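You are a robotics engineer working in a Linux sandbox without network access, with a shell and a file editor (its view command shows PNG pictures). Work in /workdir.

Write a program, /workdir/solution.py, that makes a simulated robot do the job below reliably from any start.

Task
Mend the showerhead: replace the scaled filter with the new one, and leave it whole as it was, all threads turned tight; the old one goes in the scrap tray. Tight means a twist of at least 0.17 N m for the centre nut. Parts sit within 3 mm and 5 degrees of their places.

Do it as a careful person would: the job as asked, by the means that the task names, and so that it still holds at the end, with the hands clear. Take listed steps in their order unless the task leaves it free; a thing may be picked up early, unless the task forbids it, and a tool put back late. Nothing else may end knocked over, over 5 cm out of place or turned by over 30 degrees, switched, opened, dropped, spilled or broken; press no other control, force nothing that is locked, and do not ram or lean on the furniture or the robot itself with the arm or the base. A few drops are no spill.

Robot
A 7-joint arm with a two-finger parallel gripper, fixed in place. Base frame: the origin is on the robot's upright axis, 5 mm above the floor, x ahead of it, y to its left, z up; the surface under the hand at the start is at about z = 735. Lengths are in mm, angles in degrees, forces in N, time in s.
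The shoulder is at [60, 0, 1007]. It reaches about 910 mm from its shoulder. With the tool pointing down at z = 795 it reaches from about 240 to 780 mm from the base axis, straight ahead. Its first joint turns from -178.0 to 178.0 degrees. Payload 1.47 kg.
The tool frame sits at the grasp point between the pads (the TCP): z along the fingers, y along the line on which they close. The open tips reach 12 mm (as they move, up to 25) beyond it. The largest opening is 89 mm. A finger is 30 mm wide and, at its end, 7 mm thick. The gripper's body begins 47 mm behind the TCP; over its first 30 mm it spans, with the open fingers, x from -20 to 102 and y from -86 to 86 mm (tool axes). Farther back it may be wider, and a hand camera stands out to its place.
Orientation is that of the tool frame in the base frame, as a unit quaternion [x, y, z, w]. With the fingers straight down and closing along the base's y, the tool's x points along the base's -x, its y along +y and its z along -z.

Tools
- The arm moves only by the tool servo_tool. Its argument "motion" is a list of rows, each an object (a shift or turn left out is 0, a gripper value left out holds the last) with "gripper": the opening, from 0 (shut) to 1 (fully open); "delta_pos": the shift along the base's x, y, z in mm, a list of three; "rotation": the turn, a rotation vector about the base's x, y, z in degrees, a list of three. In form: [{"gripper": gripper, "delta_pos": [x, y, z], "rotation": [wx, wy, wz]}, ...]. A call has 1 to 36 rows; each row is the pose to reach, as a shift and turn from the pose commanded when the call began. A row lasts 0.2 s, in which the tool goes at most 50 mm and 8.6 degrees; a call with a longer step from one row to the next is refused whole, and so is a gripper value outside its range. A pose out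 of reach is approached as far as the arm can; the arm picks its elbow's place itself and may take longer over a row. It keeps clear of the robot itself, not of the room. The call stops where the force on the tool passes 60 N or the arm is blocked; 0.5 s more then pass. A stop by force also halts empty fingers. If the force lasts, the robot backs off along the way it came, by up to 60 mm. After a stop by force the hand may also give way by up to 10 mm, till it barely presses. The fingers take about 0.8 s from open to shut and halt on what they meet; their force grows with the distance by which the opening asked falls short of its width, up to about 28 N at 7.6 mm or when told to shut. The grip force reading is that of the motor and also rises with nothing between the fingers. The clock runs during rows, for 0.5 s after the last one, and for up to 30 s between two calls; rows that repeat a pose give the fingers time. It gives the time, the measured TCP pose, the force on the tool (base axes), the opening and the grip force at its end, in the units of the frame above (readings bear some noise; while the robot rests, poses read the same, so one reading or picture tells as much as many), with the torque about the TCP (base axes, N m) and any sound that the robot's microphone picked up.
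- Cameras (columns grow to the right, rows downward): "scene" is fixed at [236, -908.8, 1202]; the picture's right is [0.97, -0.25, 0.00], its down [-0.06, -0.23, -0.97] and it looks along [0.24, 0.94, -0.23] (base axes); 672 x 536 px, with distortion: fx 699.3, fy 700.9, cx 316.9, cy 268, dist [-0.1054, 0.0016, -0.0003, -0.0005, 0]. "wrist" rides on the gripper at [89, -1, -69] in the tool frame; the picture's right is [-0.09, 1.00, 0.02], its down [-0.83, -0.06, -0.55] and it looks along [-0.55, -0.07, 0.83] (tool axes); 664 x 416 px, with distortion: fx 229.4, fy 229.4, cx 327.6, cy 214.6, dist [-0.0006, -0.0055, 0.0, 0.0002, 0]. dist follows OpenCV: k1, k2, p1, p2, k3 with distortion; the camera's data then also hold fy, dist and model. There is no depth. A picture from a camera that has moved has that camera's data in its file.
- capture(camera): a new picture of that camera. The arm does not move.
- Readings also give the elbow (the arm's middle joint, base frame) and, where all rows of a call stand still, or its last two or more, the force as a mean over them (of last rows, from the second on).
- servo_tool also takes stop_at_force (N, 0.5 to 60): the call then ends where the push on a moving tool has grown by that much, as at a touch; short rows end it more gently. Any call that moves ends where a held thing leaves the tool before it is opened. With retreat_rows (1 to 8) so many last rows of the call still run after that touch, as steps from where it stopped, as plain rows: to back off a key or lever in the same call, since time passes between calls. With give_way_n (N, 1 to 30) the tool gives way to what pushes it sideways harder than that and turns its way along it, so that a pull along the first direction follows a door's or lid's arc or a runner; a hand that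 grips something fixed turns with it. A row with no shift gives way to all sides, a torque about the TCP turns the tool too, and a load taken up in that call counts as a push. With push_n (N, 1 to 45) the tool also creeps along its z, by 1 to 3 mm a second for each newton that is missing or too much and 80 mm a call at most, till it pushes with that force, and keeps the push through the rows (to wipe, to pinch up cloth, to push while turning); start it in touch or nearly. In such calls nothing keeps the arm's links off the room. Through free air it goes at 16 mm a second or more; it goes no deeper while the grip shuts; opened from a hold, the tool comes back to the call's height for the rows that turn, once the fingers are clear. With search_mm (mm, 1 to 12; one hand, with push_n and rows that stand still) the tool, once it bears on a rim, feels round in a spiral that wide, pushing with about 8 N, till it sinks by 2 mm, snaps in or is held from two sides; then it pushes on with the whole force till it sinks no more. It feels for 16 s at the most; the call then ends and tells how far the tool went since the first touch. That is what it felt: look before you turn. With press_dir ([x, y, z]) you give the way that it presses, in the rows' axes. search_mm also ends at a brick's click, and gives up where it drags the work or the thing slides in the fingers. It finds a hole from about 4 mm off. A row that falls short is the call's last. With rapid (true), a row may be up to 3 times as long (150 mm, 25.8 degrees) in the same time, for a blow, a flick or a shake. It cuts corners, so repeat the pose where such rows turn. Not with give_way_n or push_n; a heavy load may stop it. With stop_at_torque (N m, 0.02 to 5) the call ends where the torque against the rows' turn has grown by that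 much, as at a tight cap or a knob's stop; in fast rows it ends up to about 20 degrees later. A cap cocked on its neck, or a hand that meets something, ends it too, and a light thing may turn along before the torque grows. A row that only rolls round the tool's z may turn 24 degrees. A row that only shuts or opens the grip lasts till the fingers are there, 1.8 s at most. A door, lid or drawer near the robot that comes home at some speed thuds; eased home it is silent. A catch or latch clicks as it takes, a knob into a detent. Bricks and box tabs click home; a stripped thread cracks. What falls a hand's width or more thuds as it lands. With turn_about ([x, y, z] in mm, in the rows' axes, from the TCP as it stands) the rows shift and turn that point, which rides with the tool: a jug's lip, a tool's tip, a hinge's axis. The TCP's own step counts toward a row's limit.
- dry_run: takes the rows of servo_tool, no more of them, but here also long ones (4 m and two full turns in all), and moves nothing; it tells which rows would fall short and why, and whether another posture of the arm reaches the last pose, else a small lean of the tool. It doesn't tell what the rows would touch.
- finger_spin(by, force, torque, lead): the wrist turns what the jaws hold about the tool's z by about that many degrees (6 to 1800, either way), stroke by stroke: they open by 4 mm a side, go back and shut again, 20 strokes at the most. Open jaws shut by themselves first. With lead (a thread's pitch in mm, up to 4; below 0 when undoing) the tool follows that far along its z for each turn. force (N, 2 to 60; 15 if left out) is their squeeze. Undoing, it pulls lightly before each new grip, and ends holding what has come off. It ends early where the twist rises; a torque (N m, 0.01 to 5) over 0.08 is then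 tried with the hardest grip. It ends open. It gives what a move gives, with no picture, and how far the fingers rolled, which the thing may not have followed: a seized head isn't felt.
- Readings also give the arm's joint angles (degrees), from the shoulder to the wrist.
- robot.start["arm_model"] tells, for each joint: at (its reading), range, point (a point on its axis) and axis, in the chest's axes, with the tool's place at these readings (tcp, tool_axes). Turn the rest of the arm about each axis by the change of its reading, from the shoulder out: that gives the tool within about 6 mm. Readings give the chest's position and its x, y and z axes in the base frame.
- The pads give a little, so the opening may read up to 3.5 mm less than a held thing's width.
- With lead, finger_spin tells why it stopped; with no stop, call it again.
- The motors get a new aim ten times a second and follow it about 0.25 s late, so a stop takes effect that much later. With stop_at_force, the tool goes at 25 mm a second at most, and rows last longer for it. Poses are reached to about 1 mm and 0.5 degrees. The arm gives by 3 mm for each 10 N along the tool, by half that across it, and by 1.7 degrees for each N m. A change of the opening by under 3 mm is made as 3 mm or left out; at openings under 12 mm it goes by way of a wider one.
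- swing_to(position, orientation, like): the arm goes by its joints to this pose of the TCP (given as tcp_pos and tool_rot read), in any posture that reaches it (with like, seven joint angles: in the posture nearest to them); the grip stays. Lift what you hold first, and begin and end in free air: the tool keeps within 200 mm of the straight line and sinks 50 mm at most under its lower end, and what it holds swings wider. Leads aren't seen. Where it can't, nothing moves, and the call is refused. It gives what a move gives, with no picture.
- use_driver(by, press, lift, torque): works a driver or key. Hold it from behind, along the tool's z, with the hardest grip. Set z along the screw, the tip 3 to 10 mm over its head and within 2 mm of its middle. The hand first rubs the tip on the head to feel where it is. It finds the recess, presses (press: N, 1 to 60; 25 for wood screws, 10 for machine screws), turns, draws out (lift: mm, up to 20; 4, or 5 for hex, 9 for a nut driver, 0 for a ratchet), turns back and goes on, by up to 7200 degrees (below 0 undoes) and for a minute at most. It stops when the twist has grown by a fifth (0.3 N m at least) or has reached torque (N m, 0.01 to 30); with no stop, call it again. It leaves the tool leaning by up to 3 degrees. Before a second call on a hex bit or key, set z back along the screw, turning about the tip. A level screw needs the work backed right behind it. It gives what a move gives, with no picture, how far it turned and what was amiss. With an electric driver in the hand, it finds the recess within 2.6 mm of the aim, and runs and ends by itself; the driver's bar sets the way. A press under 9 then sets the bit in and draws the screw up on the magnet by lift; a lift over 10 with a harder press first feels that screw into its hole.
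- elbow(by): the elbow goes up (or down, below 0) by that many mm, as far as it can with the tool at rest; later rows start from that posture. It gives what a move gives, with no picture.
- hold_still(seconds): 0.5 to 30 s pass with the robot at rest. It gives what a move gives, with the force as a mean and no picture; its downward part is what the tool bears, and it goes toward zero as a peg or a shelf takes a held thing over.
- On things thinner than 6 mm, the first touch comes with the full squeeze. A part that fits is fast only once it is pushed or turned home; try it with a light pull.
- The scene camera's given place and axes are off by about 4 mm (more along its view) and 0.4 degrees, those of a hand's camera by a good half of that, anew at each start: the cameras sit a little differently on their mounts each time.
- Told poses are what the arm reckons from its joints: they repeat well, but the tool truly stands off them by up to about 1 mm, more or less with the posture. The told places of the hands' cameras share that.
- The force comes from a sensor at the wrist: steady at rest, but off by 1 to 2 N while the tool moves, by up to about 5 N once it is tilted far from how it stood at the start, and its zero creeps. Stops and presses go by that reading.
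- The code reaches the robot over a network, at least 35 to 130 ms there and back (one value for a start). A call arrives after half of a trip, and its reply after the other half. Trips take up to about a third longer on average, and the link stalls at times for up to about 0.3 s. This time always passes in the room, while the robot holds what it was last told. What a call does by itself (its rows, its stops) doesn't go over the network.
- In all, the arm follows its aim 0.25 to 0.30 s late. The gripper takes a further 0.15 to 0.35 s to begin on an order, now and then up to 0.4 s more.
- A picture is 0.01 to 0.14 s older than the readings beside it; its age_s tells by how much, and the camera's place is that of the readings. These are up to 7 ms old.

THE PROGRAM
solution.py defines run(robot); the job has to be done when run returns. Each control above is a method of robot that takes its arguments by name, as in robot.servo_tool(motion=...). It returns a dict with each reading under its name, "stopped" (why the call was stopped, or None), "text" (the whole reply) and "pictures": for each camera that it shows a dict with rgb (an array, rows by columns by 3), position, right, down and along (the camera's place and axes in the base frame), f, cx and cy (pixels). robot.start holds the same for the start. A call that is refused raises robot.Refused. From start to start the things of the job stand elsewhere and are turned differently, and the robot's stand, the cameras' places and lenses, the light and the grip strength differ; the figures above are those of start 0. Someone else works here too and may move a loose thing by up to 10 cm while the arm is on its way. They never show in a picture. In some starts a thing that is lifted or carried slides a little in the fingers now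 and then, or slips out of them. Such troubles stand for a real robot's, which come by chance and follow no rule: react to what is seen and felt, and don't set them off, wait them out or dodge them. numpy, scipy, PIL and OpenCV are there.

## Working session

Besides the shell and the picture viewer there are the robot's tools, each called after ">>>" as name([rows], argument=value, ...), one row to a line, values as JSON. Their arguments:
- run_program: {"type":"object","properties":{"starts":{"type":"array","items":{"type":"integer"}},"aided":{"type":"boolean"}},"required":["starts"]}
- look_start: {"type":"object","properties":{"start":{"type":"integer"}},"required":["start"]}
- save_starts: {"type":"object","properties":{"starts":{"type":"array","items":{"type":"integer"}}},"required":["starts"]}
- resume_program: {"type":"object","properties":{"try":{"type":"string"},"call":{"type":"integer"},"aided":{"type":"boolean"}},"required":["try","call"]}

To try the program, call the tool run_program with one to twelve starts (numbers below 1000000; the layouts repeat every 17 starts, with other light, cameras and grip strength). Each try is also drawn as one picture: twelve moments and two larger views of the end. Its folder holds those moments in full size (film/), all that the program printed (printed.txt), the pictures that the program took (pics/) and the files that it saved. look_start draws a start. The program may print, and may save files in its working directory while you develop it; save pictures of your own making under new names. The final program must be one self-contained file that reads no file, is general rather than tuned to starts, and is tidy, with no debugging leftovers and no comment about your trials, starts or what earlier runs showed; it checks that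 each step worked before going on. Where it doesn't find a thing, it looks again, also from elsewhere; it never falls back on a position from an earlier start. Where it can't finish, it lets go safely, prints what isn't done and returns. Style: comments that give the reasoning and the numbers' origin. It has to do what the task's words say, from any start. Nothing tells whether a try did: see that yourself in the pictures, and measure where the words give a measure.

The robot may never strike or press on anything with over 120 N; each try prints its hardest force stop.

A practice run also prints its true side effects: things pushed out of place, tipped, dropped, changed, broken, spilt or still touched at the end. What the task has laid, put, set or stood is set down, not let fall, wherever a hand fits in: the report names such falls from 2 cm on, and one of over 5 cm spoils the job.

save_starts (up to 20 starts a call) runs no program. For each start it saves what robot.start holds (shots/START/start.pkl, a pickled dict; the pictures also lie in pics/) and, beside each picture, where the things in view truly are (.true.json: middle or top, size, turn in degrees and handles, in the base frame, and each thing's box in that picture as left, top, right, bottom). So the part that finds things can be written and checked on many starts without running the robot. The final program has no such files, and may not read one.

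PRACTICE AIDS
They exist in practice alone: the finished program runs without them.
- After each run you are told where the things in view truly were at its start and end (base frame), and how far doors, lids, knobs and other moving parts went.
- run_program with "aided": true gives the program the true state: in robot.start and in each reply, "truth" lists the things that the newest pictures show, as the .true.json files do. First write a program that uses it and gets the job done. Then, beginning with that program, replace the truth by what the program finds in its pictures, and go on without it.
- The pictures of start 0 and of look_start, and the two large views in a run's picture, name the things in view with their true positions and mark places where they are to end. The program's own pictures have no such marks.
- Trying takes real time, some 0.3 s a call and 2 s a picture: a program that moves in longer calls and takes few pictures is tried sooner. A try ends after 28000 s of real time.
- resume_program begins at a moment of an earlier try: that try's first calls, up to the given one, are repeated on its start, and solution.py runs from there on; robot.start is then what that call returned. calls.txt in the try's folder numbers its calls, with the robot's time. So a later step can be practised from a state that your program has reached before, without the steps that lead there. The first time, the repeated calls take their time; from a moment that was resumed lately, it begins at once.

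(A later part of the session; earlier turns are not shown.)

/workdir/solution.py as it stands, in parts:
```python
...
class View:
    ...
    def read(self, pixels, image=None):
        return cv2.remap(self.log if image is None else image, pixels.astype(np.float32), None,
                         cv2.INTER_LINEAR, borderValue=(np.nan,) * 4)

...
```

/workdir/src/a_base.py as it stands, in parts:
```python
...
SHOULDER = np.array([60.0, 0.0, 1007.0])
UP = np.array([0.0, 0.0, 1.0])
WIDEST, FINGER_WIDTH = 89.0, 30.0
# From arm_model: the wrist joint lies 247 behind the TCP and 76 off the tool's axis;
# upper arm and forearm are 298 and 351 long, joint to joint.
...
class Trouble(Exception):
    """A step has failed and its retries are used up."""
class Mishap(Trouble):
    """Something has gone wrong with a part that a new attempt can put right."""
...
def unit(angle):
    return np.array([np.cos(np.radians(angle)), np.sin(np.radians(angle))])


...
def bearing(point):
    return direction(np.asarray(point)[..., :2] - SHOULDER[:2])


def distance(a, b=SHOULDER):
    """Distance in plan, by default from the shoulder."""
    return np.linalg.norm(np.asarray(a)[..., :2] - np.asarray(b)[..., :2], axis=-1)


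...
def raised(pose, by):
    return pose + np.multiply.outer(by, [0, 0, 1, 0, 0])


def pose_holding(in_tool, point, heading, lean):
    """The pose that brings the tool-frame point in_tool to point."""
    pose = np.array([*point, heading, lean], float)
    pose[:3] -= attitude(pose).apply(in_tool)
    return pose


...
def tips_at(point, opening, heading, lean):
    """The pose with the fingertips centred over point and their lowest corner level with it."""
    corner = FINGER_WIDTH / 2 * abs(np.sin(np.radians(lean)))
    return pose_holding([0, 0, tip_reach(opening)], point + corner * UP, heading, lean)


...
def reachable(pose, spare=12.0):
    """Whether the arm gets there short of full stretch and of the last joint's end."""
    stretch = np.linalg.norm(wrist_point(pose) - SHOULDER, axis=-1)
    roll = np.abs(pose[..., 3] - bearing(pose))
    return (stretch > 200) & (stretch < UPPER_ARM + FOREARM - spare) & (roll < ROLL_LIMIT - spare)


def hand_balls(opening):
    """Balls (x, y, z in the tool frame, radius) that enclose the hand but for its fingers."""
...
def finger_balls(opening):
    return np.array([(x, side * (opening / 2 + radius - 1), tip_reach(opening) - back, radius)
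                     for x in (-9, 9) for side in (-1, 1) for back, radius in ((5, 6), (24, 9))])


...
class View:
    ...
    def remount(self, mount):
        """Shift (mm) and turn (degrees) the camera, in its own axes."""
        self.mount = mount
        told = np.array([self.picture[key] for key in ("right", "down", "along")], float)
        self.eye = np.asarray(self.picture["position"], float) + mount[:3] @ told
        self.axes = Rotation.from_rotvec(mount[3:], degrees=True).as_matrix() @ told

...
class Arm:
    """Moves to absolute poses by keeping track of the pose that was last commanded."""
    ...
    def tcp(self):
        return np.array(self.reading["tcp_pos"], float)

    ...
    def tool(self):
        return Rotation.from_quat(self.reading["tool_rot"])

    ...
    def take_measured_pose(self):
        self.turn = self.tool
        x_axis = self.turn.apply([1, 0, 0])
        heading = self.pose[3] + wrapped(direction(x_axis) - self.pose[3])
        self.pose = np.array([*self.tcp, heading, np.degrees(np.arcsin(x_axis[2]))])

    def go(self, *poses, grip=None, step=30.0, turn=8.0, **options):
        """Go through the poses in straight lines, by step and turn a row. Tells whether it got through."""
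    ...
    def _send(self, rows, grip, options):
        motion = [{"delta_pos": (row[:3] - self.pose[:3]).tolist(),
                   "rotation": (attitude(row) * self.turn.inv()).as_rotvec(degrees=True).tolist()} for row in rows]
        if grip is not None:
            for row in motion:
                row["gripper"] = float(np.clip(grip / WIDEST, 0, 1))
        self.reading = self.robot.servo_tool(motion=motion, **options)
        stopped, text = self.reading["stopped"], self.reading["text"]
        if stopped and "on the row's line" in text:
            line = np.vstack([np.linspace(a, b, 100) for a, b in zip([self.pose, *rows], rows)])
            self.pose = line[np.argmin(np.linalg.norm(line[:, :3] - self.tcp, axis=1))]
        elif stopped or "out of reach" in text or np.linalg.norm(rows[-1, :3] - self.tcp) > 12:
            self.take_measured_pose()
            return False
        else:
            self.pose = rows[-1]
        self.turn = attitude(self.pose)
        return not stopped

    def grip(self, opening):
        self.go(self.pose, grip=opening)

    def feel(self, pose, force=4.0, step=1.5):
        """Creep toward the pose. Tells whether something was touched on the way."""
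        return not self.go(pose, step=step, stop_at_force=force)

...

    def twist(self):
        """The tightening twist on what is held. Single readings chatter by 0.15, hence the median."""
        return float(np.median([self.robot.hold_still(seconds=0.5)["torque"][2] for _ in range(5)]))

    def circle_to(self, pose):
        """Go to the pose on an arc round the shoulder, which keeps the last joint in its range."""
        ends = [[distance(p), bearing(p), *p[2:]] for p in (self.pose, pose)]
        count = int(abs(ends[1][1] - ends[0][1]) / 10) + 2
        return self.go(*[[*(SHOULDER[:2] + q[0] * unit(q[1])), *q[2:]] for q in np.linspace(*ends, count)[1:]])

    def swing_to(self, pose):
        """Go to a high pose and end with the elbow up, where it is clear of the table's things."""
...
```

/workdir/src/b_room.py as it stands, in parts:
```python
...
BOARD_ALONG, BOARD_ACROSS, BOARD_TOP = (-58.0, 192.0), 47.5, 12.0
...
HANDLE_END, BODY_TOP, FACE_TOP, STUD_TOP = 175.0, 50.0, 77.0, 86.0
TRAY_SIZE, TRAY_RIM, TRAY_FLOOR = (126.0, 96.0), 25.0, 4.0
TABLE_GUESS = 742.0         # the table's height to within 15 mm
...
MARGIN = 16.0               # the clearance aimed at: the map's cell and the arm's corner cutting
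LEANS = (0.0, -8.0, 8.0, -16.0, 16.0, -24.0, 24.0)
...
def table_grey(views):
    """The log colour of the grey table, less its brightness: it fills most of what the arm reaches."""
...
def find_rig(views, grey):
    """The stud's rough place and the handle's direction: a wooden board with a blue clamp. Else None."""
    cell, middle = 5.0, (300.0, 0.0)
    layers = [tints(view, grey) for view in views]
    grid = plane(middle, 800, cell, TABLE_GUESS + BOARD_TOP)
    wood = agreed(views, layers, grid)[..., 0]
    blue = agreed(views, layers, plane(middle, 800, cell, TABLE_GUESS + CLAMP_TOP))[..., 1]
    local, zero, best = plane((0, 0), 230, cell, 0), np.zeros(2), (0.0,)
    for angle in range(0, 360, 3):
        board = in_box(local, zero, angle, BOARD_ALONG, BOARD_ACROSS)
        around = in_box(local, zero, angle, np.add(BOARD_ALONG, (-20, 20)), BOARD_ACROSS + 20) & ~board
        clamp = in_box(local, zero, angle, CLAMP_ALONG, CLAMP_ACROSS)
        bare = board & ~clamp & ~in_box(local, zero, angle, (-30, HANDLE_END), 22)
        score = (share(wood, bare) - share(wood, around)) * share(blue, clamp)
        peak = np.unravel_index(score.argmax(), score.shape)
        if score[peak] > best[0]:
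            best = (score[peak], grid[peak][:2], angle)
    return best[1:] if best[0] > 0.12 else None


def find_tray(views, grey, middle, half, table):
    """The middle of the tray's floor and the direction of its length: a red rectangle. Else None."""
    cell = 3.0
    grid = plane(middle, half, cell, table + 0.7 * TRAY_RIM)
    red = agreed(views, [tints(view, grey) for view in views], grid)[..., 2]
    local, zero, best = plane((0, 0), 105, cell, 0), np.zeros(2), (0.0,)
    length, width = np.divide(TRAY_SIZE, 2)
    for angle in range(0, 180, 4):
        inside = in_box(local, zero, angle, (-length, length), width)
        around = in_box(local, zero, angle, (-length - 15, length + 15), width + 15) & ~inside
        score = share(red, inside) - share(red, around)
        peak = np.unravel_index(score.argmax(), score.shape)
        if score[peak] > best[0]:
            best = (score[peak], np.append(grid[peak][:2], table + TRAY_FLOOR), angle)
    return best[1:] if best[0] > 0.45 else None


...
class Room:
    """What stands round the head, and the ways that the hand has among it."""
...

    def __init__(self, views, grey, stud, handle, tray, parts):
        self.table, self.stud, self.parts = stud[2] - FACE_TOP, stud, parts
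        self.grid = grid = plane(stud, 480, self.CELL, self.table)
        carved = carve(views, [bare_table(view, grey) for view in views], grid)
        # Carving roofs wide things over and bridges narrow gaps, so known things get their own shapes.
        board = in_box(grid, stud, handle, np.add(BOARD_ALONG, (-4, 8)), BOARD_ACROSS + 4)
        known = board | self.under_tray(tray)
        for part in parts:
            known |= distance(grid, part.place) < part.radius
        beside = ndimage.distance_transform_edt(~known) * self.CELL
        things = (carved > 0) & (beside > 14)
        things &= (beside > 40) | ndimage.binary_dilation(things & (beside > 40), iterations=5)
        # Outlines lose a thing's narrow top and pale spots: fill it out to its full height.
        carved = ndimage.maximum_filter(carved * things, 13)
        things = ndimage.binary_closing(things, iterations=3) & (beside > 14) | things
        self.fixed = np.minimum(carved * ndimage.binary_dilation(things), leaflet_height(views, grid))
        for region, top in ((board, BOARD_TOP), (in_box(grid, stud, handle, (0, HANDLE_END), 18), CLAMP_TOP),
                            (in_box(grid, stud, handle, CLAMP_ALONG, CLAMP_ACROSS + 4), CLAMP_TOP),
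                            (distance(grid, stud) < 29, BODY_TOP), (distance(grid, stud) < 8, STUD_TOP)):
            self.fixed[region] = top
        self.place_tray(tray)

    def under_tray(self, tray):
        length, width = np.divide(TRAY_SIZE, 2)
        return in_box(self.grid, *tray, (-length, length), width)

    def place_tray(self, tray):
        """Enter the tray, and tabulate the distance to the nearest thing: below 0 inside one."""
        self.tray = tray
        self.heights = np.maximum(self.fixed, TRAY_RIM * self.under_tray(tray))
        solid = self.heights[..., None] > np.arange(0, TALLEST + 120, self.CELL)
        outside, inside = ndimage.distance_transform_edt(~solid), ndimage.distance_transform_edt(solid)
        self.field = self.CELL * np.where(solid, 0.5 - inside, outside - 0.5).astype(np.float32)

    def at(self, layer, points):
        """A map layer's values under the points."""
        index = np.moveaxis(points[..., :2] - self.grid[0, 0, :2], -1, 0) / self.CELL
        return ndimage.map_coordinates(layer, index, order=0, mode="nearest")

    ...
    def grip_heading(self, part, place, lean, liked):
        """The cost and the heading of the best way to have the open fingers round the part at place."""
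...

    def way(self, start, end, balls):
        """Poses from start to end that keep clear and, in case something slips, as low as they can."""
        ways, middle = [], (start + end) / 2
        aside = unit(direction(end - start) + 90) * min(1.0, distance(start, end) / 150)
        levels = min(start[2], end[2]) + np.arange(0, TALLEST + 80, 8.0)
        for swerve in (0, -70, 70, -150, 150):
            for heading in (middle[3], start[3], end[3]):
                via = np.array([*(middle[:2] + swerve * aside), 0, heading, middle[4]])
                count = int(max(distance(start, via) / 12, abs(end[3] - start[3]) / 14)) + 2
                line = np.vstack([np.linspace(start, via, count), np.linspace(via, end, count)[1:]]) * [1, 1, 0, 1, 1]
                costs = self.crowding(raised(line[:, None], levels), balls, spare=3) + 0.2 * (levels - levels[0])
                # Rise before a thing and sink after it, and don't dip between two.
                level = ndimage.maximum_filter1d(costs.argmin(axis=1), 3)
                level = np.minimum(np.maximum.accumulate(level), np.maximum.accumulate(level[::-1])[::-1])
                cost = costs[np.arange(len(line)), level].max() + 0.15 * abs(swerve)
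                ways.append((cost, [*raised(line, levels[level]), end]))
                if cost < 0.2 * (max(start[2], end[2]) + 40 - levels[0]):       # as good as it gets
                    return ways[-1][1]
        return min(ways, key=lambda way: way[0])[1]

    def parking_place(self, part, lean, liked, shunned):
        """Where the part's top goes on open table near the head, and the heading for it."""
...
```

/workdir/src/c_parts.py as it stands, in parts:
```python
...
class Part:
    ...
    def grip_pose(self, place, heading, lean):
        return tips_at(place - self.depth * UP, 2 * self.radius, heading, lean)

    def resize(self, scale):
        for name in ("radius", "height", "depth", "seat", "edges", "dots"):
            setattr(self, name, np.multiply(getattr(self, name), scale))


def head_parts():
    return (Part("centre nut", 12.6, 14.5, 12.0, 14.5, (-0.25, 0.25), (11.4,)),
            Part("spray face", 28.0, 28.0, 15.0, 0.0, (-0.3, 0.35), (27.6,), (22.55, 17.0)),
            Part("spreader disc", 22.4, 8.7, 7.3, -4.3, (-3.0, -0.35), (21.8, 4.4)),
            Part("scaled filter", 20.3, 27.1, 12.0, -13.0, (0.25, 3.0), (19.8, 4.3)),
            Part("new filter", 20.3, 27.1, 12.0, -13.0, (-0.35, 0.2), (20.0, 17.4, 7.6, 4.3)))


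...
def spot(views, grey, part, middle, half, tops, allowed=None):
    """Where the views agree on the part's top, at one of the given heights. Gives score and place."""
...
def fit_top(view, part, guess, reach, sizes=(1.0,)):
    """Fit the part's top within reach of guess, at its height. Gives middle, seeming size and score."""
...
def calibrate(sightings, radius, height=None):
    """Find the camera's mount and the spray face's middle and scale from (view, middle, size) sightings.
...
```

```bash
cd /workdir && python3 - <<'EOF'
s=open('src/b_room.py').read()
s=s.replace('''        self.heights = np.maximum(self.fixed, TRAY_RIM * self.under_tray(tray))
''','''        under = self.under_tray(tray)
        self.heights = np.maximum(self.fixed, np.where(ndimage.binary_erosion(under), TRAY_FLOOR, TRAY_RIM * under))
''')
s=s.replace('''    def __init__(self, views, grey, stud, handle, tray, parts):
        self.table, self.stud, self.parts = stud[2] - FACE_TOP, stud, parts
''','''    def __init__(self, views, grey, table, stud, handle, tray, parts):
        self.table, self.stud, self.parts = table, stud, parts
''')
s=s.replace('''    def way(self''','''    def sweep(self, nut, lean):
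        """The cost and the two end headings of the best stroke for turning the nut; long ones save regrips."""
        headings = bearing(self.stud) + np.arange(-140, 141, 10.0)
        poses = [nut.grip_pose(self.stud + nut.seat * UP, heading, lean) for heading in headings]
        cost = self.crowding(poses, hand_balls(nut.opening), nut) + 0.1 * np.abs(headings - headings.mean())
        return min((cost[first:last + 1].max() + 170 - 10 * (last - first), headings[first], headings[last])
                   for first in range(len(cost)) for last in range(first + 6, min(first + 18, len(cost))))

    def way(self''')
s=s.replace('''best = (score[peak], np.append(grid[peak][:2], table + TRAY_FLOOR), angle)''','''best = (score[peak], grid[peak][:2], angle)''').replace("The middle of the tray's floor and","The tray's middle and")
open('src/b_room.py','w').write(s)
s=open('src/a_base.py').read()
s=s.replace('''        elif stopped or "out of reach" in text or np.linalg.norm(rows[-1, :3] - self.tcp) > 12:
            self.take_measured_pose()
            return False
''','''        elif "push_n" in options:
            self.take_measured_pose()
            self.pose[2] -= GIVE * options["push_n"]
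            return not stopped
        elif stopped or "out of reach" in text or np.linalg.norm(rows[-1, :3] - self.tcp) > 12:
            self.take_measured_pose()
            return False
''').replace("# From arm_model","GIVE = 0.3                  # the arm gives this far along the tool for each newton\n# From arm_model")
s=s.replace('''    def twist(self):''','''    def roll_to(self, pose, turn=20.0, **options):
        """Turn on the spot. Only an upright hand that doesn't shift may take long rows."""
        if abs(pose[4]) > 1:
            return self.go(pose, **options)
        self.go([*pose[:3], self.pose[3], 0])
        return self.go([*pose[:4], 0], turn=turn, **options)

    def upward_force(self):
        return self.robot.hold_still(seconds=0.5)["contact_force"][2]

    def twist(self):''')
open('src/a_base.py','w').write(s)
EOF
cat > src/d_job.py <<'EOF'
# ---------------------------------------------------------------- the job

LOOKOUT_HEIGHT = 1180.0     # clears the tallest thing even where a swing sinks by 50
HOVER = 45.0                # this far over a grip the camera sees the whole part past the fingers
LEAN_COST = 12.0            # a degree of lean, in units of crowding: upright grips are the surest
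PITCH = 1.0                 # the stud is M6
TIGHT = 0.34                # twice the twist asked for, and half of what the pads can give
ATTEMPTS = 6


def lookout(angle, span=510.0, roll=0.0, lean=0.0):
    return np.array([*(SHOULDER[:2] + span * unit(angle)), LOOKOUT_HEIGHT, angle + roll, lean])


class Job:
    def __init__(self, robot):
        self.arm = Arm(robot)
        self.parts = self.nut, self.face, self.disc, self.scaled, self.new = head_parts()
        self.views, self.grey, self.room = [], None, None
        self.stud = self.handle = None          # the stud's axis at the spray face's top; the handle's direction
        self.held = self.in_hand = None         # the part in the fingers; its top's middle in the tool frame

    def steps(self):
        return [("look over the table", self.survey),
                ("measure the head", self.measure_head),
                ("take off the centre nut", self.take_off_nut),
                ("take off the spray face", lambda: self.move(self.face, self.park)),
                ("take off the spreader disc", lambda: self.move(self.disc, self.park)),
                ("scrap the scaled filter", lambda: self.move(self.scaled, self.scrap, self.scrap_place)),
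                ("fit the new filter", lambda: self.move(self.new, self.fit, self.seat)),
                ("refit the spreader disc", lambda: self.move(self.disc, self.fit, self.seat)),
                ("refit the spray face", lambda: self.move(self.face, self.fit, self.seat)),
                ("screw the centre nut tight", lambda: self.move(self.nut, self.screw_on, self.seat))]

    def seat(self, part):
        return self.stud + part.seat * UP

    def scrap_place(self, part):
        return np.append(self.room.tray[0], self.room.table + TRAY_FLOOR + part.height)

    def over_stud(self, part, gap):
        return self.stud + (STUD_TOP - FACE_TOP + gap + part.height) * UP

    def held_top(self):
        return self.arm.tcp + self.arm.tool.apply(self.in_hand)

    # ------------------------------------------------------------ looking round

    def look_from(self, lookouts):
        views = []
        for pose in lookouts:
            self.arm.circle_to(pose)
            views.append(self.arm.look())
        return views

    def look_again(self):
        """Fresh views from high up, from other places than those of the first survey."""
        angle = bearing(self.stud)
        if self.room:
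            self.travel(lookout(angle), WIDEST)
        views = self.look_from([lookout(angle + by, 660, lean=25) for by in (-30, -15, 0, 15, 30)]
                               + [lookout(angle + by) for by in (25, -25, 0)])
        self.arm.swing_to(lookout(angle))
        return views

    def survey(self):
        """Find the head, the new filter and the tray, and map all else that stands there."""
        arm = self.arm
        angle = bearing(arm.pose)
        if not arm.go(lookout(angle, min(distance(arm.pose), 540), arm.pose[3] - angle), grip=WIDEST):
            raise Trouble("the arm can't rise")
        arm.swing_to(lookout(angle))
        angles = np.arange(-60, 61, 20) * (1 if angle < 0 else -1)
        self.views = self.look_from([lookout(angle, 610, lean=15) for angle in angles])
        self.grey = table_grey(self.views)
        rig = find_rig(self.views, self.grey)
        if not rig:
            self.views += self.look_from([lookout(angle) for angle in -1.4 * angles])
            rig = find_rig(self.views, self.grey)
        if not rig:
            raise Trouble("the showerhead is not to be seen")
        # Views from either side, along the table, give the heights of things.
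        angle = bearing(rig[0])
        self.views += self.look_from([lookout(angle + by, roll=-115 * np.sign(by))
                                      for by in (-10, -28, -46, 10, 28, 46)])
        arm.circle_to(lookout(angle))
        arm.swing_to(lookout(angle))
        middle, self.handle = find_rig(self.views, self.grey) or rig
        self.set_stud(np.append(middle, TABLE_GUESS + FACE_TOP), self.parts[:4])
        for look in (lambda: self.views, self.look_again):
            views = look()
            tray = find_tray(views, self.grey, middle, 480, TABLE_GUESS)
            score, self.new.place = spot(views, self.grey, self.new, middle, 450,
                                         TABLE_GUESS + self.new.height + np.array([-8, 8]))
            if tray and score > 0.3:
                self.room = Room(self.views, self.grey, TABLE_GUESS, self.stud, self.handle, tray, self.parts)
                return
        raise Trouble(f"the {'new filter' if tray else 'scrap tray'} is not to be seen")

    def set_stud(self, stud, parts_on_it):
        self.stud = stud
        for part in parts_on_it:
            part.place = self.seat(part)

    def sight_face(self, rolls, lift, reach):
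        """Sightings of the spray face, each from the lowest clear pose near a roll and at least lift over it."""
        sightings = []
        for roll in rolls:
            choices = [(by, lean, rise) for by in (0, -20, 20) for lean in LEANS for rise in range(0, 100, 15)]
            poses = [pose_holding([0, 0, lift], self.stud + rise * UP, bearing(self.stud) + roll + by, lean)
                     for by, lean, rise in choices]
            crowding = self.room.crowding(poses, hand_balls(WIDEST))
            best = np.argmin(crowding + np.abs(choices) @ [0.5, 3, 1])
            if crowding[best] < MARGIN ** 2:
                self.travel(poses[best], WIDEST)
                view = self.arm.look()
                middle, size, score = fit_top(view, self.face, self.stud, reach, np.arange(0.82, 1.2, 0.025))
                if score > 0.28:
                    sightings.append((view, middle, size))
        return sightings

    def measure_head(self):
        """Find the stud by sight and its height by touch, well enough to take the nut."""
        arm, nut = self.arm, self.nut
        sightings = self.sight_face((-60, 0, 60), 125, 30)
        if sightings:
            self.stud = np.median([middle for _, middle, _ in sightings], axis=0)
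        sightings += self.sight_face((120, 40, -40, -120), 70, 25)
        if len(sightings) < 2:
            raise Trouble("the spray face can't be made out")
        self.set_stud(calibrate(sightings, self.face.radius)[1], self.parts[:4])
        nut_top, face_top = self.touch_head(0, nut.seat + 12, nut.seat - 12), None
        if nut_top:
            self.stud[2] = nut_top - nut.height
            face_top = self.touch_head(2 * nut.radius + 12, nut.seat + 5, -6)      # astride the nut
        if not face_top or nut_top - face_top < 0.8 * nut.height:
            raise Trouble("the head doesn't feel as it looks")
        arm.mount, stud, scale = calibrate(sightings, self.face.radius, face_top)
        for part in self.parts:
            part.resize(scale)
        self.set_stud(stud, self.parts[:4])
        table = face_top - scale * FACE_TOP
        nut.place[2], self.new.place[2] = nut_top, table + self.new.height
        for view in self.views:
            view.remount(arm.mount)
        self.room = Room(self.views, self.grey, table, stud, self.handle, self.room.tray, self.parts)

    def touch_head(self, opening, start, end):
        """The height at which the fingertips meet the head, between start and end over the face. Else None."""
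        arm = self.arm
        lean, low, high = self.nut_stroke()
        level = tips_at(self.stud, opening, (low + high) / 2, lean)
        self.travel(raised(level, start + 8), opening)
        touched = arm.feel(raised(level, end), force=3, step=1)
        height = self.stud[2] + arm.tcp[2] - level[2]
        arm.go(raised(level, start + 8))
        return height if touched else None

    def sighted(self, part, place, reach, least=0.35):
        """Where the part's top shows, within reach of place and at that height. Else None."""
        middle, _, score = fit_top(self.arm.look(), part, place, reach)
        return middle if score > least else None

    def search(self, part, misses):
        """Look for a part that isn't where it was: round that place at first, then from high up."""
        room = self.room
        tops = room.table + part.height + np.array([0, BOARD_TOP])

        def allowed(grid):
            others = [other.place for other in self.parts if other is not part]
            clear = np.all([distance(grid, place) > 12 for place in misses + others], axis=0)
            return clear & (room.at(ndimage.minimum_filter(room.heights, 5), grid) <= BOARD_TOP)

        for look, half in ((lambda: self.look_round(part.place), 200), (self.look_again, 470)):
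            score, place = spot(look(), self.grey, part, part.place, half, tops, allowed)
            if score > 0.2:
                return place
        raise Trouble(f"the {part.name} is not to be seen")

    def look_round(self, place):
        """Three views of the table for some 15 cm round the place."""
        views, angle = [], bearing(place)
        over = SHOULDER[:2] + min(distance(place), 640) * unit(angle)
        for roll in (-110, 0, 110):
            poses = raised(np.array([*over, self.room.table, angle + roll, 0]), np.arange(170, 430, 20))
            crowding = self.room.crowding(poses, self.balls(WIDEST))
            if crowding.min() < MARGIN ** 2:
                self.travel(poses[crowding.argmin()], None if self.held else WIDEST)
                views.append(self.arm.look())
        return views or [self.arm.look()]

    # ------------------------------------------------------------ carrying

    def balls(self, opening):
        """Balls that enclose the whole hand and what it holds."""
        balls = [hand_balls(opening), finger_balls(opening)]
        if self.held:
            rim = [(*(self.held.radius * unit(angle)), -self.held.height) for angle in range(0, 360, 60)]
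            foot = self.in_hand + self.arm.tool.inv().apply(rim + [(0, 0, -self.held.height)])
            balls.append(np.column_stack([foot, np.zeros(len(foot))]))
        return np.vstack(balls)

    def travel(self, pose, opening=None):
        arm = self.arm
        if opening is not None and abs(opening - arm.opening) > 3:
            arm.grip(opening)
        arrived = arm.go(*self.room.way(arm.pose, pose, self.balls(arm.opening)))
        self.check_held()
        if not arrived:
            arm.go(raised(arm.pose, 30))
            raise Mishap("the arm was stopped on its way")

    def check_held(self):
        """The fingers shut on nothing once a part has left them."""
        part = self.held
        if part and self.arm.opening < 2 * part.radius - 6:
            part.place, self.held = np.append(self.held_top()[:2], self.room.table + part.height), None
            if distance(part.place, self.stud) < 10:
                part.place = self.seat(part)
            self.arm.go(raised(self.arm.pose, 30))
            raise Mishap(f"the {part.name} slipped out of the fingers")

    def move(self, part, put, goal=None):
        """Take the part and put it; after a mishap, set it down and begin anew."""
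        for attempt in range(ATTEMPTS):
            try:
                if attempt and self.held:
                    self.park(part)
                if not self.held:
                    self.take(part, goal)
                return put(part)
            except Mishap as mishap:
                print(f"Trying again: {mishap}.")
        raise Trouble(f"{ATTEMPTS} attempts with the {part.name} failed")

    def choose_grip(self, part, goal):
        """The grip pose that is clearest both here and at the goal. The lean stays while a part is held."""
        liked = bearing(self.stud) + part.turned
        choices = []
        for lean in LEANS:
            onward, arrival = self.room.grip_heading(part, goal(part), lean, bearing(self.stud)) if goal else (0, None)
            cost, heading = self.room.grip_heading(part, part.place, lean, arrival + part.turned if goal else liked)
            choices.append((cost + onward + LEAN_COST * abs(lean), heading, lean))
        cost, heading, lean = min(choices)
        if cost > 1e5:
            raise Trouble(f"the {part.name} is out of reach")
        return part.grip_pose(part.place, heading, lean)

    def approach(self, part, goal):
        """Come over the part and see it from there, since it may have been moved. Gives the grip pose."""
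        misses = []
        for _ in range(8):
            pose = self.choose_grip(part, goal)
            self.travel(raised(pose, HOVER), part.opening)
            seen = self.sighted(part, part.place, 18)
            if seen is None:
                misses.append(part.place)
                part.place = self.search(part, misses)
                continue
            off, part.place = distance(seen, part.place), seen
            if off < 3:
                return part.grip_pose(seen, *pose[3:])
        raise Trouble(f"the {part.name} is not to be found")

    def take(self, part, goal):
        arm = self.arm
        pose = self.approach(part, goal)
        arm.go(raised(pose, part.depth + 8))
        if not arm.feel(pose, force=5, step=3):
            arm.grip(0)
            if abs(arm.opening - 2 * part.radius) < 4:
                # The black nut hardly shows between the black fingers.
                seen = part.place if part is self.nut else self.sighted(part, part.place, 3, least=0.2)
                if seen is not None:
                    return self.lift(part, seen)
            arm.grip(part.opening)
        arm.go(raised(pose, HOVER))
        raise Mishap(f"the fingers didn't get a proper hold of the {part.name}")

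    def lift(self, part, top):
        """Lift the gripped part straight up, off the stud if it is on it."""
        arm = self.arm
        self.held, self.in_hand, part.place = part, arm.tool.inv().apply(top - arm.tcp), None
        if part is self.nut:
            self.in_hand[1] = 0         # the fingers have centred it
        part.turned -= arm.pose[3]
        rise = self.over_stud(part, MARGIN)[2] - top[2] if distance(top, self.stud) < 10 else 25
        arm.go(raised(arm.pose, rise), step=8)
        self.check_held()

    def release(self, part):
        arm = self.arm
        part.place, self.held = self.held_top(), None
        part.turned += arm.pose[3]
        arm.grip(part.opening - 4)
        arm.go(raised(arm.pose, HOVER))

    def set_down(self, part, place, heading):
        """Lower the held part until it stands, and let go. Tells whether it did stand at that height."""
        arm = self.arm
        pose = pose_holding(self.in_hand, place, heading, arm.pose[4])
        self.travel(raised(pose, 35))
        touched = arm.feel(raised(pose, 6), step=4) or arm.feel(raised(pose, -8), force=3)
        self.check_held()
        if touched and arm.tcp[2] - pose[2] < 10:
            self.release(part)
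            return True
        arm.go(raised(pose, 35))
        return False

    def park(self, part):
        shunned = []
        for _ in range(3):
            place, heading = self.room.parking_place(part, self.arm.pose[4], self.arm.pose[3], shunned)
            if self.set_down(part, place, heading):
                part.place[2] = place[2]
                seen = self.sighted(part, part.place, 18)
                if seen is None:
                    raise Mishap(f"the {part.name} doesn't stand where it was put")
                part.place = seen
                return
            shunned.append(place)
        raise Trouble(f"the {part.name} can't be set down")

    def scrap(self, part):
        """Stand the part in the tray, after a look whether that is still where it was."""
        room, lean = self.room, self.arm.pose[4]
        for _ in range(3):
            cost, heading = room.grip_heading(part, self.scrap_place(part), lean, self.arm.pose[3])
            if cost > 1e5:
                raise Mishap("the scrap tray is out of reach with this grip")
            self.travel(pose_holding(self.in_hand, self.scrap_place(part) + 60 * UP, heading, lean))
            tray = find_tray([self.arm.look()], self.grey, room.tray[0], 200, room.table)
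            if tray and distance(tray[0], room.tray[0]) < 15:
                if not self.set_down(part, self.scrap_place(part), heading):
                    raise Mishap(f"the {part.name} didn't reach the tray's floor")
                if self.sighted(part, part.place, 25, least=0.25) is None:
                    raise Mishap(f"the {part.name} doesn't show in the tray")
                return
            if not tray:
                self.park(part)
                tray = find_tray(self.look_again(), self.grey, self.stud, 480, room.table)
            if not tray:
                raise Trouble("the scrap tray is not to be seen")
            room.place_tray(tray)
            if not self.held:
                break
        raise Mishap("the scrap tray was moved")

    # ------------------------------------------------------------ work at the stud

    def steered(self, top):
        """The next pose on the held part's way to top. The arm settles up to 1 off, so aim by what it reads."""
        return self.arm.pose + np.append((top - self.held_top()) * [0.7, 0.7, 1], [0, 0])

    def line_up(self, part, heading):
        """Bring the held part to just over the stud's end."""
        arm = self.arm
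        self.travel(pose_holding(self.in_hand, self.over_stud(part, MARGIN), heading, arm.pose[4]))
        if part is not self.nut:
            seen = self.sighted(part, self.held_top(), 3, least=0.2)
            if seen is None or distance(seen, self.held_top()) > 0.8:       # the holes have 1.3 of play
                raise Mishap(f"the {part.name} has shifted in the fingers")
        for gap in (12, 8, 4):
            arm.go(self.steered(self.over_stud(part, gap)))

    def back_off(self, part, why):
        self.check_held()
        self.arm.go(raised(self.arm.pose, self.over_stud(part, MARGIN)[2] - self.held_top()[2]), step=8)
        raise Mishap(why)

    def fit(self, part):
        """Slide the held part down the stud onto its seat."""
        arm, aim, snags = self.arm, self.seat(part), 0
        self.line_up(part, self.room.grip_heading(part, aim, arm.pose[4], -part.turned)[1])
        while True:
            before = self.held_top()[2] - aim[2]
            touched = arm.feel(self.steered(aim + max(before - 8, -4) * UP), step=2 if before > 12 else 1)
            self.check_held()
            left = self.held_top()[2] - aim[2]
            if left < (1.5 if touched else -3):
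                break
            if touched and before - left < 1:
                snags += 1
                if snags > 2:
                    self.back_off(part, f"the {part.name} sticks {left:.0f} mm over its seat")
                arm.go(arm.pose, arm.pose, push_n=6, search_mm=3, press_dir=[0, 0, -1])
                aim[:2] = self.held_top()[:2]
        self.release(part)
        part.place = self.seat(part)
        seen = self.sighted(part, part.place, 6)
        if seen is None or distance(seen, self.stud) > 2.5:
            raise Mishap(f"the {part.name} doesn't sit in its place")

    def nut_stroke(self):
        """The lean and the two end headings with which the nut is best turned."""
        strokes = [(self.room.sweep(self.nut, lean), lean) for lean in LEANS]
        (_, low, high), lean = min(strokes, key=lambda stroke: stroke[0][0] + LEAN_COST * abs(stroke[1]))
        return lean, low, high

    def nut_pose(self, heading, lean):
        return self.nut.grip_pose(self.nut.place, heading, lean)

    def regrip_nut(self, heading, lean):
        """Let the nut go, turn back to the heading and take it again. Gives the force read while clear of it."""
        arm = self.arm
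        arm.grip(self.nut.opening - 4)
        arm.roll_to(self.nut_pose(heading, lean))
        idle = arm.upward_force()
        arm.grip(0)
        if abs(arm.opening - 2 * self.nut.radius) > 4:
            arm.grip(self.nut.opening)
            arm.go(raised(arm.pose, HOVER))
            raise Mishap("the centre nut is not on the stud")
        return idle

    def thread_holds(self, pose, idle):
        """Pull 3 up from the pose: a nut in its thread holds back with about 5, a free one comes along."""
        self.arm.go(raised(pose, 3))
        holds = self.arm.upward_force() < idle - 2
        if holds:
            self.arm.go(pose)
        return holds

    def unscrew(self):
        """Undo the nut stroke by stroke, rising with it, and lift it off."""
        arm, nut = self.arm, self.nut
        lean, low, high = self.nut_stroke()
        self.travel(raised(self.nut_pose(low, lean), 25), nut.opening - 4)
        if arm.feel(self.nut_pose(low, lean), step=3):
            raise Trouble("the fingers don't get down beside the centre nut")
        for _ in range(int(12 * 360 / (high - low))):          # the stud has room for 8 turns
            idle = self.regrip_nut(low, lean)
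            arm.roll_to(self.nut_pose(high, lean))
            nut.place[2] = min(nut.place[2] + PITCH * (high - low) / 360, self.over_stud(nut, 0)[2])
            if not self.thread_holds(self.nut_pose(high, lean), idle):
                return self.lift(nut, nut.place)
        raise Trouble("the centre nut doesn't come off")

    def take_off_nut(self):
        """With the nut gone all nozzles show, and the camera can be calibrated to a few tenths."""
        self.unscrew()
        self.move(self.nut, self.park)
        sightings = self.sight_face((-90, 90), 115, 8) + self.sight_face((120, 60, 0, -60, -120), 50, 8)
        if len(sightings) < 2:
            raise Trouble("the spray face can't be made out")
        self.arm.mount, stud, scale = calibrate(sightings, self.face.radius, self.stud[2])
        for part in self.parts:
            part.resize(scale)
        self.set_stud(stud, self.parts[1:4])
        self.room.table = stud[2] - scale * (stud[2] - self.room.table)
        for part in (self.nut, self.new):
            part.place[2] = self.room.table + part.height

    def screw_on(self, nut):
        """Start the held nut on its thread, turn it tight, and feel that it is down on the face."""
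        arm = self.arm
        lean = arm.pose[4]
        _, low, high = self.room.sweep(nut, lean)
        self.line_up(nut, high)
        idle = arm.upward_force()
        if not arm.feel(self.steered(self.over_stud(nut, -6)), step=1):
            self.back_off(nut, "the centre nut missed the stud")
        top = self.held_top()
        turn = [pose_holding(self.in_hand, top, heading, lean) for heading in np.arange(high, low - 1, -5)]
        arm.go(*turn, push_n=3, press_dir=[0, 0, -1])
        if not self.thread_holds(raised(arm.pose, 3 * GIVE), idle):
            self.back_off(nut, "the centre nut didn't catch its thread")
        self.release(nut)
        nut.place[:2] = self.stud[:2]
        twist = self.tighten()
        arm.grip(nut.opening)
        arm.go(raised(arm.pose, 30))
        top = self.touch_head(0, nut.seat + 10, nut.seat - 4)
        if not top:
            raise Mishap("the centre nut is not on the stud")
        nut.place[2] = top
        if top > self.seat(nut)[2] + 1.5:
            self.unscrew()
            raise Mishap("the centre nut jammed before it was down")
        print(f"The centre nut is down on the face and tight at {twist:.2f} N m.")

    def tighten(self):
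        """Run the nut down until it resists, then turn in small steps. Gives the twist reached."""
        arm, nut = self.arm, self.nut
        lean, low, high = self.nut_stroke()
        self.travel(raised(self.nut_pose(high, lean), 25))
        arm.feel(self.nut_pose(high, lean), step=3)
        firm = []
        for _ in range(int(12 * 360 / (high - low))):
            self.regrip_nut(high, lean)
            nut.place[2] = max(nut.place[2] - PITCH * (high - low) / 360, self.seat(nut)[2])
            while arm.pose[3] > low + 4:
                # The twist grows by 0.016 a degree once the nut bears, and a stop comes some 10 degrees late.
                if not firm and arm.roll_to(self.nut_pose(low, lean), turn=10, stop_at_torque=0.1):
                    break
                for _ in range(6):
                    arm.go(self.nut_pose(max(arm.pose[3] - 3, low - 4), lean))
                    twist = arm.twist()
                    firm += [twist] * (twist > 0.22)
                    # Slick pads may slide before the twist aimed at, but they have then held well over 0.17.
                    if twist > TIGHT or len(firm) > 15:
                        return twist
        raise Trouble("the centre nut doesn't get tight")

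    def leave(self):
        """End with nothing in the fingers and the hand well over the work."""
        arm = self.arm
        try:
            if self.held:
                self.park(self.held)
        except Trouble:
            if self.held:
                arm.feel(raised(arm.pose, self.room.table - arm.pose[2]), step=3)
        arm.grip(min(arm.opening + 14, WIDEST))
        poses = raised(arm.pose, np.arange(0, 130, 10))
        arm.go(poses[max(reachable(poses, 0).sum() - 1, 0)])


def run(robot):
    job = Job(robot)
    steps = job.steps()
    try:
        while steps:
            steps[0][1]()
            steps.pop(0)
        print("The showerhead is mended.")
    except (Trouble, robot.Refused) as trouble:
        print(f"Stopped: {trouble}. Not done: {', '.join(name for name, _ in steps)}.")
    job.leave()
EOF
cat > dev/hook.py <<'EOF'


# ---------------- dev hook
import pickle as _pk, builtins as _b, sys as _sys, traceback as _tb
_LOG=open('log.txt','w'); _CALLS=open('mycalls.txt','w')
def log(*a):
    _b.print(*a,file=_LOG,flush=True); _b.print('#',*a,file=_CALLS,flush=True)
def print(*a): log('PRINT',*a); _b.print(*a)
np.set_printoptions(precision=2,suppress=True,linewidth=200,legacy='1.25')
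def _stack(n=2):
    f=_sys._getframe(n); st=[]
    while f and f.f_code.co_name!='run': st.append(f.f_code.co_name); f=f.f_back
    return [s for s in st if s not in('_send','go','<lambda>','f','w','keep','look')]
class Spy:
    def __init__(s,r):
        s.r=r; s.start=r.start; s.Refused=r.Refused; s.truth={}; s.last=r.start; s.pics=[]; s.n=0; s.upd(r.start)
        for c in ('scene','wrist'):
            if c in r.start.get('pictures',{}): s.keep(r.start,c)
    def upd(s,r):
        for t in r.get('truth',[]) or []: s.truth[t['name']]=t
    def keep(s,r,c):
        p=dict(r['pictures'][c]); p['rgb']=None; st=_stack()
        s.pics.append(dict(tag='/'.join(st[::-1]),cam=c,pic=p,truth=dict(s.truth),state={k:v for k,v in s.last.items() if k not in('pictures','truth')}))
    def save(s): _pk.dump(s.pics,open('shots.pkl','wb'))
    def __getattr__(s,n):
        def f(**k):
            r=getattr(s.r,n)(**k); s.upd(r); s.n+=1
            if 'tcp_pos' in r:
                s.last=r
                ex=[l for l in r['text'].split('\n') if l.split(':')[0] not in('t','tcp_pos','tool_rot','contact_force','torque','opening','gripper_force','joint angles','elbow','chest position','chest axes',"joints allow a turn about the tool's z of",'stops so far') and 'as was asked' not in l and 'amount asked' not in l]
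                fr=_sys._getframe(1).f_locals; cmd=fr['rows'][-1] if 'rows' in fr else None
                _b.print(s.n,n[:4],'/'.join(_stack()[:2]),r['t'],'' if cmd is None else (cmd.round(1),(r['tcp_pos']-cmd[:3]).round(1)).__repr__().replace('array','').replace(' ',''),'F',r['contact_force'],'Tz',r['torque'][2],'o',r['opening'],'j3',r['joint angles'][2],*[e[:110] for e in ex],file=_CALLS,flush=True)
            if n=='capture': s.keep(r,k['camera'])
            return r
        return f
def _wrap(owner,name,fmt):
    g=owner[name] if isinstance(owner,dict) else getattr(owner,name)
    def w(*a,**k):
        r=g(*a,**k); log(name,*fmt(r,*a)); return r
    owner.__setitem__(name,w) if isinstance(owner,dict) else setattr(owner,name,w)
def _true(part):
    t=_SPY.truth.get({'new filter':'filter'}.get(part.name,part.name))
    return '' if not t else 'true %s tilt %s yaw %s'%([*t['centre'][:2],t['foot_top_z'][1]],t['tilt'],t['yaw'])
_wrap(globals(),'fit_top',lambda r,v,p,g,*a:('pic%d'%(len(_SPY.pics)-1),'/'.join(_stack()[:2]),p.name,r[0],'off',(r[0]-g)[:2],'k %.3f s %.2f'%r[1:],_true(p)))
_wrap(globals(),'calibrate',lambda r,*a:r)
_wrap(globals(),'spot',lambda r,v,g,p,*a:(p.name,r,_true(p)))
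_wrap(globals(),'find_tray',lambda r,*a:(r,))
_wrap(globals(),'find_rig',lambda r,*a:(r,))
_wrap(Job,'touch_head',lambda r,j,*a:(r,j.nut_stroke()))
_wrap(Job,'choose_grip',lambda r,j,p,*a:(p.name,r,'roll %.0f'%(r[3]-bearing(r))))
_wrap(Job,'release',lambda r,j,p:(p.name,p.place,'over table %.2f'%(p.place[2]-p.height-j.room.table),'over seat',p.place-j.seat(p),'in hand',j.in_hand,'t',j.arm.reading['t']))
_wrap(Arm,'twist',lambda r,a:(r,'%.0f'%a.pose[3]))
_init=Job.__init__
def _i(s,r): global _JOB; _JOB=s; _init(s,r)
Job.__init__=_i
_run=run
def run(robot):
    global _SPY
    _SPY=Spy(robot)
    try: _run(_SPY)
    except Exception: log(_tb.format_exc()); raise
    finally:
        _SPY.save()
        if _JOB.room: np.savez_compressed('room.npz',h=_JOB.room.heights,o=_JOB.room.grid[0,0])
EOF
cat > dev/build.sh <<'EOF'
#!/bin/sh
# dev/build.sh [final | extra dev files]
cd /workdir
if [ "$1" = final ]; then cat src/*.py > solution.py; else cat src/*.py dev/hook.py "$@" > solution.py; fi
python3 -m py_compile solution.py && rm -rf __pycache__ && wc -l solution.py
EOF
chmod +x dev/build.sh; dev/build.sh
```

```text
1360 solution.py
```

>>> run_program(starts=[1,4], aided=true)

```text
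start 1: the program ran to its end; ended at 1102 s after 750 calls; force stops 0; side effects: none; picture: runs/016_start1/film.png
truly, at the start (base frame, mm): filter middle [507.0, 559.0, 764.0], turned 5.0 degrees; spray face middle [539.0, 398.0, 815.0], turned -89.0 degrees; centre nut middle [539.0, 398.0, 837.0], turned 92.0 degrees; scrap top [662.0, 137.0, 754.0], turned -78.0 degrees; toilet roll middle [400.0, 253.0, 799.0], turned 34.0 degrees; scrap tray middle [662.0, 137.0, 762.0], turned -78.0 degrees
truly, at the end (base frame, mm): spray face middle [539.0, 399.0, 815.0], turned -89.0 degrees; centre nut middle [539.0, 398.0, 837.0], turned 123.0 degrees; scaled filter middle [665.0, 140.0, 768.0], turned -88.0 degrees; scrap top [662.0, 137.0, 754.0], turned -78.0 degrees; toilet roll middle [400.0, 253.0, 799.0], turned 34.0 degrees; scrap tray middle [662.0, 137.0, 762.0], turned -78.0 degrees; leaflet middle [879.0, 314.0, 886.0], turned -81.0 degrees
Trying again: the new filter has shifted in the fingers.
Trying again: the spreader disc has shifted in the fingers.
Trying again: the spreader disc has shifted in the fingers.
Trying again: the spreader disc has shifted in the fingers.
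Trying again: the spreader disc has shifted in the fingers.
Trying again: the spreader disc has shifted in the fingers.
The centre nut is down on the face and tight at 0.35 N m.
The showerhead is mended.

start 4: the program ran to its end; ended at 3612 s after 3005 calls; force stops 0; side effects: none; picture: runs/016_start4/film.png
truly, at the start (base frame, mm): filter middle [631.0, 300.0, 755.0], turned 66.0 degrees; spray face middle [526.0, 32.0, 805.0], turned -90.0 degrees; centre nut middle [526.0, 32.0, 828.0], turned -45.0 degrees; scrap top [648.0, -238.0, 745.0], turned -80.0 degrees; tumbler middle [489.0, -456.0, 787.0], turned -11.0 degrees; scrap tray middle [648.0, -238.0, 753.0], turned -80.0 degrees
truly, at the end (base frame, mm): spray face middle [526.0, 33.0, 805.0], turned -93.0 degrees; centre nut middle [526.0, 32.0, 827.0], turned -72.0 degrees; scaled filter middle [647.0, -240.0, 759.0], turned -10.0 degrees; scrap top [648.0, -238.0, 745.0], turned -80.0 degrees; toilet roll middle [611.0, 155.0, 790.0], turned -139.0 degrees; leaflet middle [850.0, 34.0, 876.0], turned -91.0 degrees; scrap tray middle [648.0, -238.0, 753.0], turned -80.0 degrees
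Trying again: the new filter has shifted in the fingers.
Trying again: the new filter has shifted in the fingers.
Trying again: the spray face has shifted in the fingers.
The centre nut is down on the face and tight at 0.28 N m.
The showerhead is mended.
```

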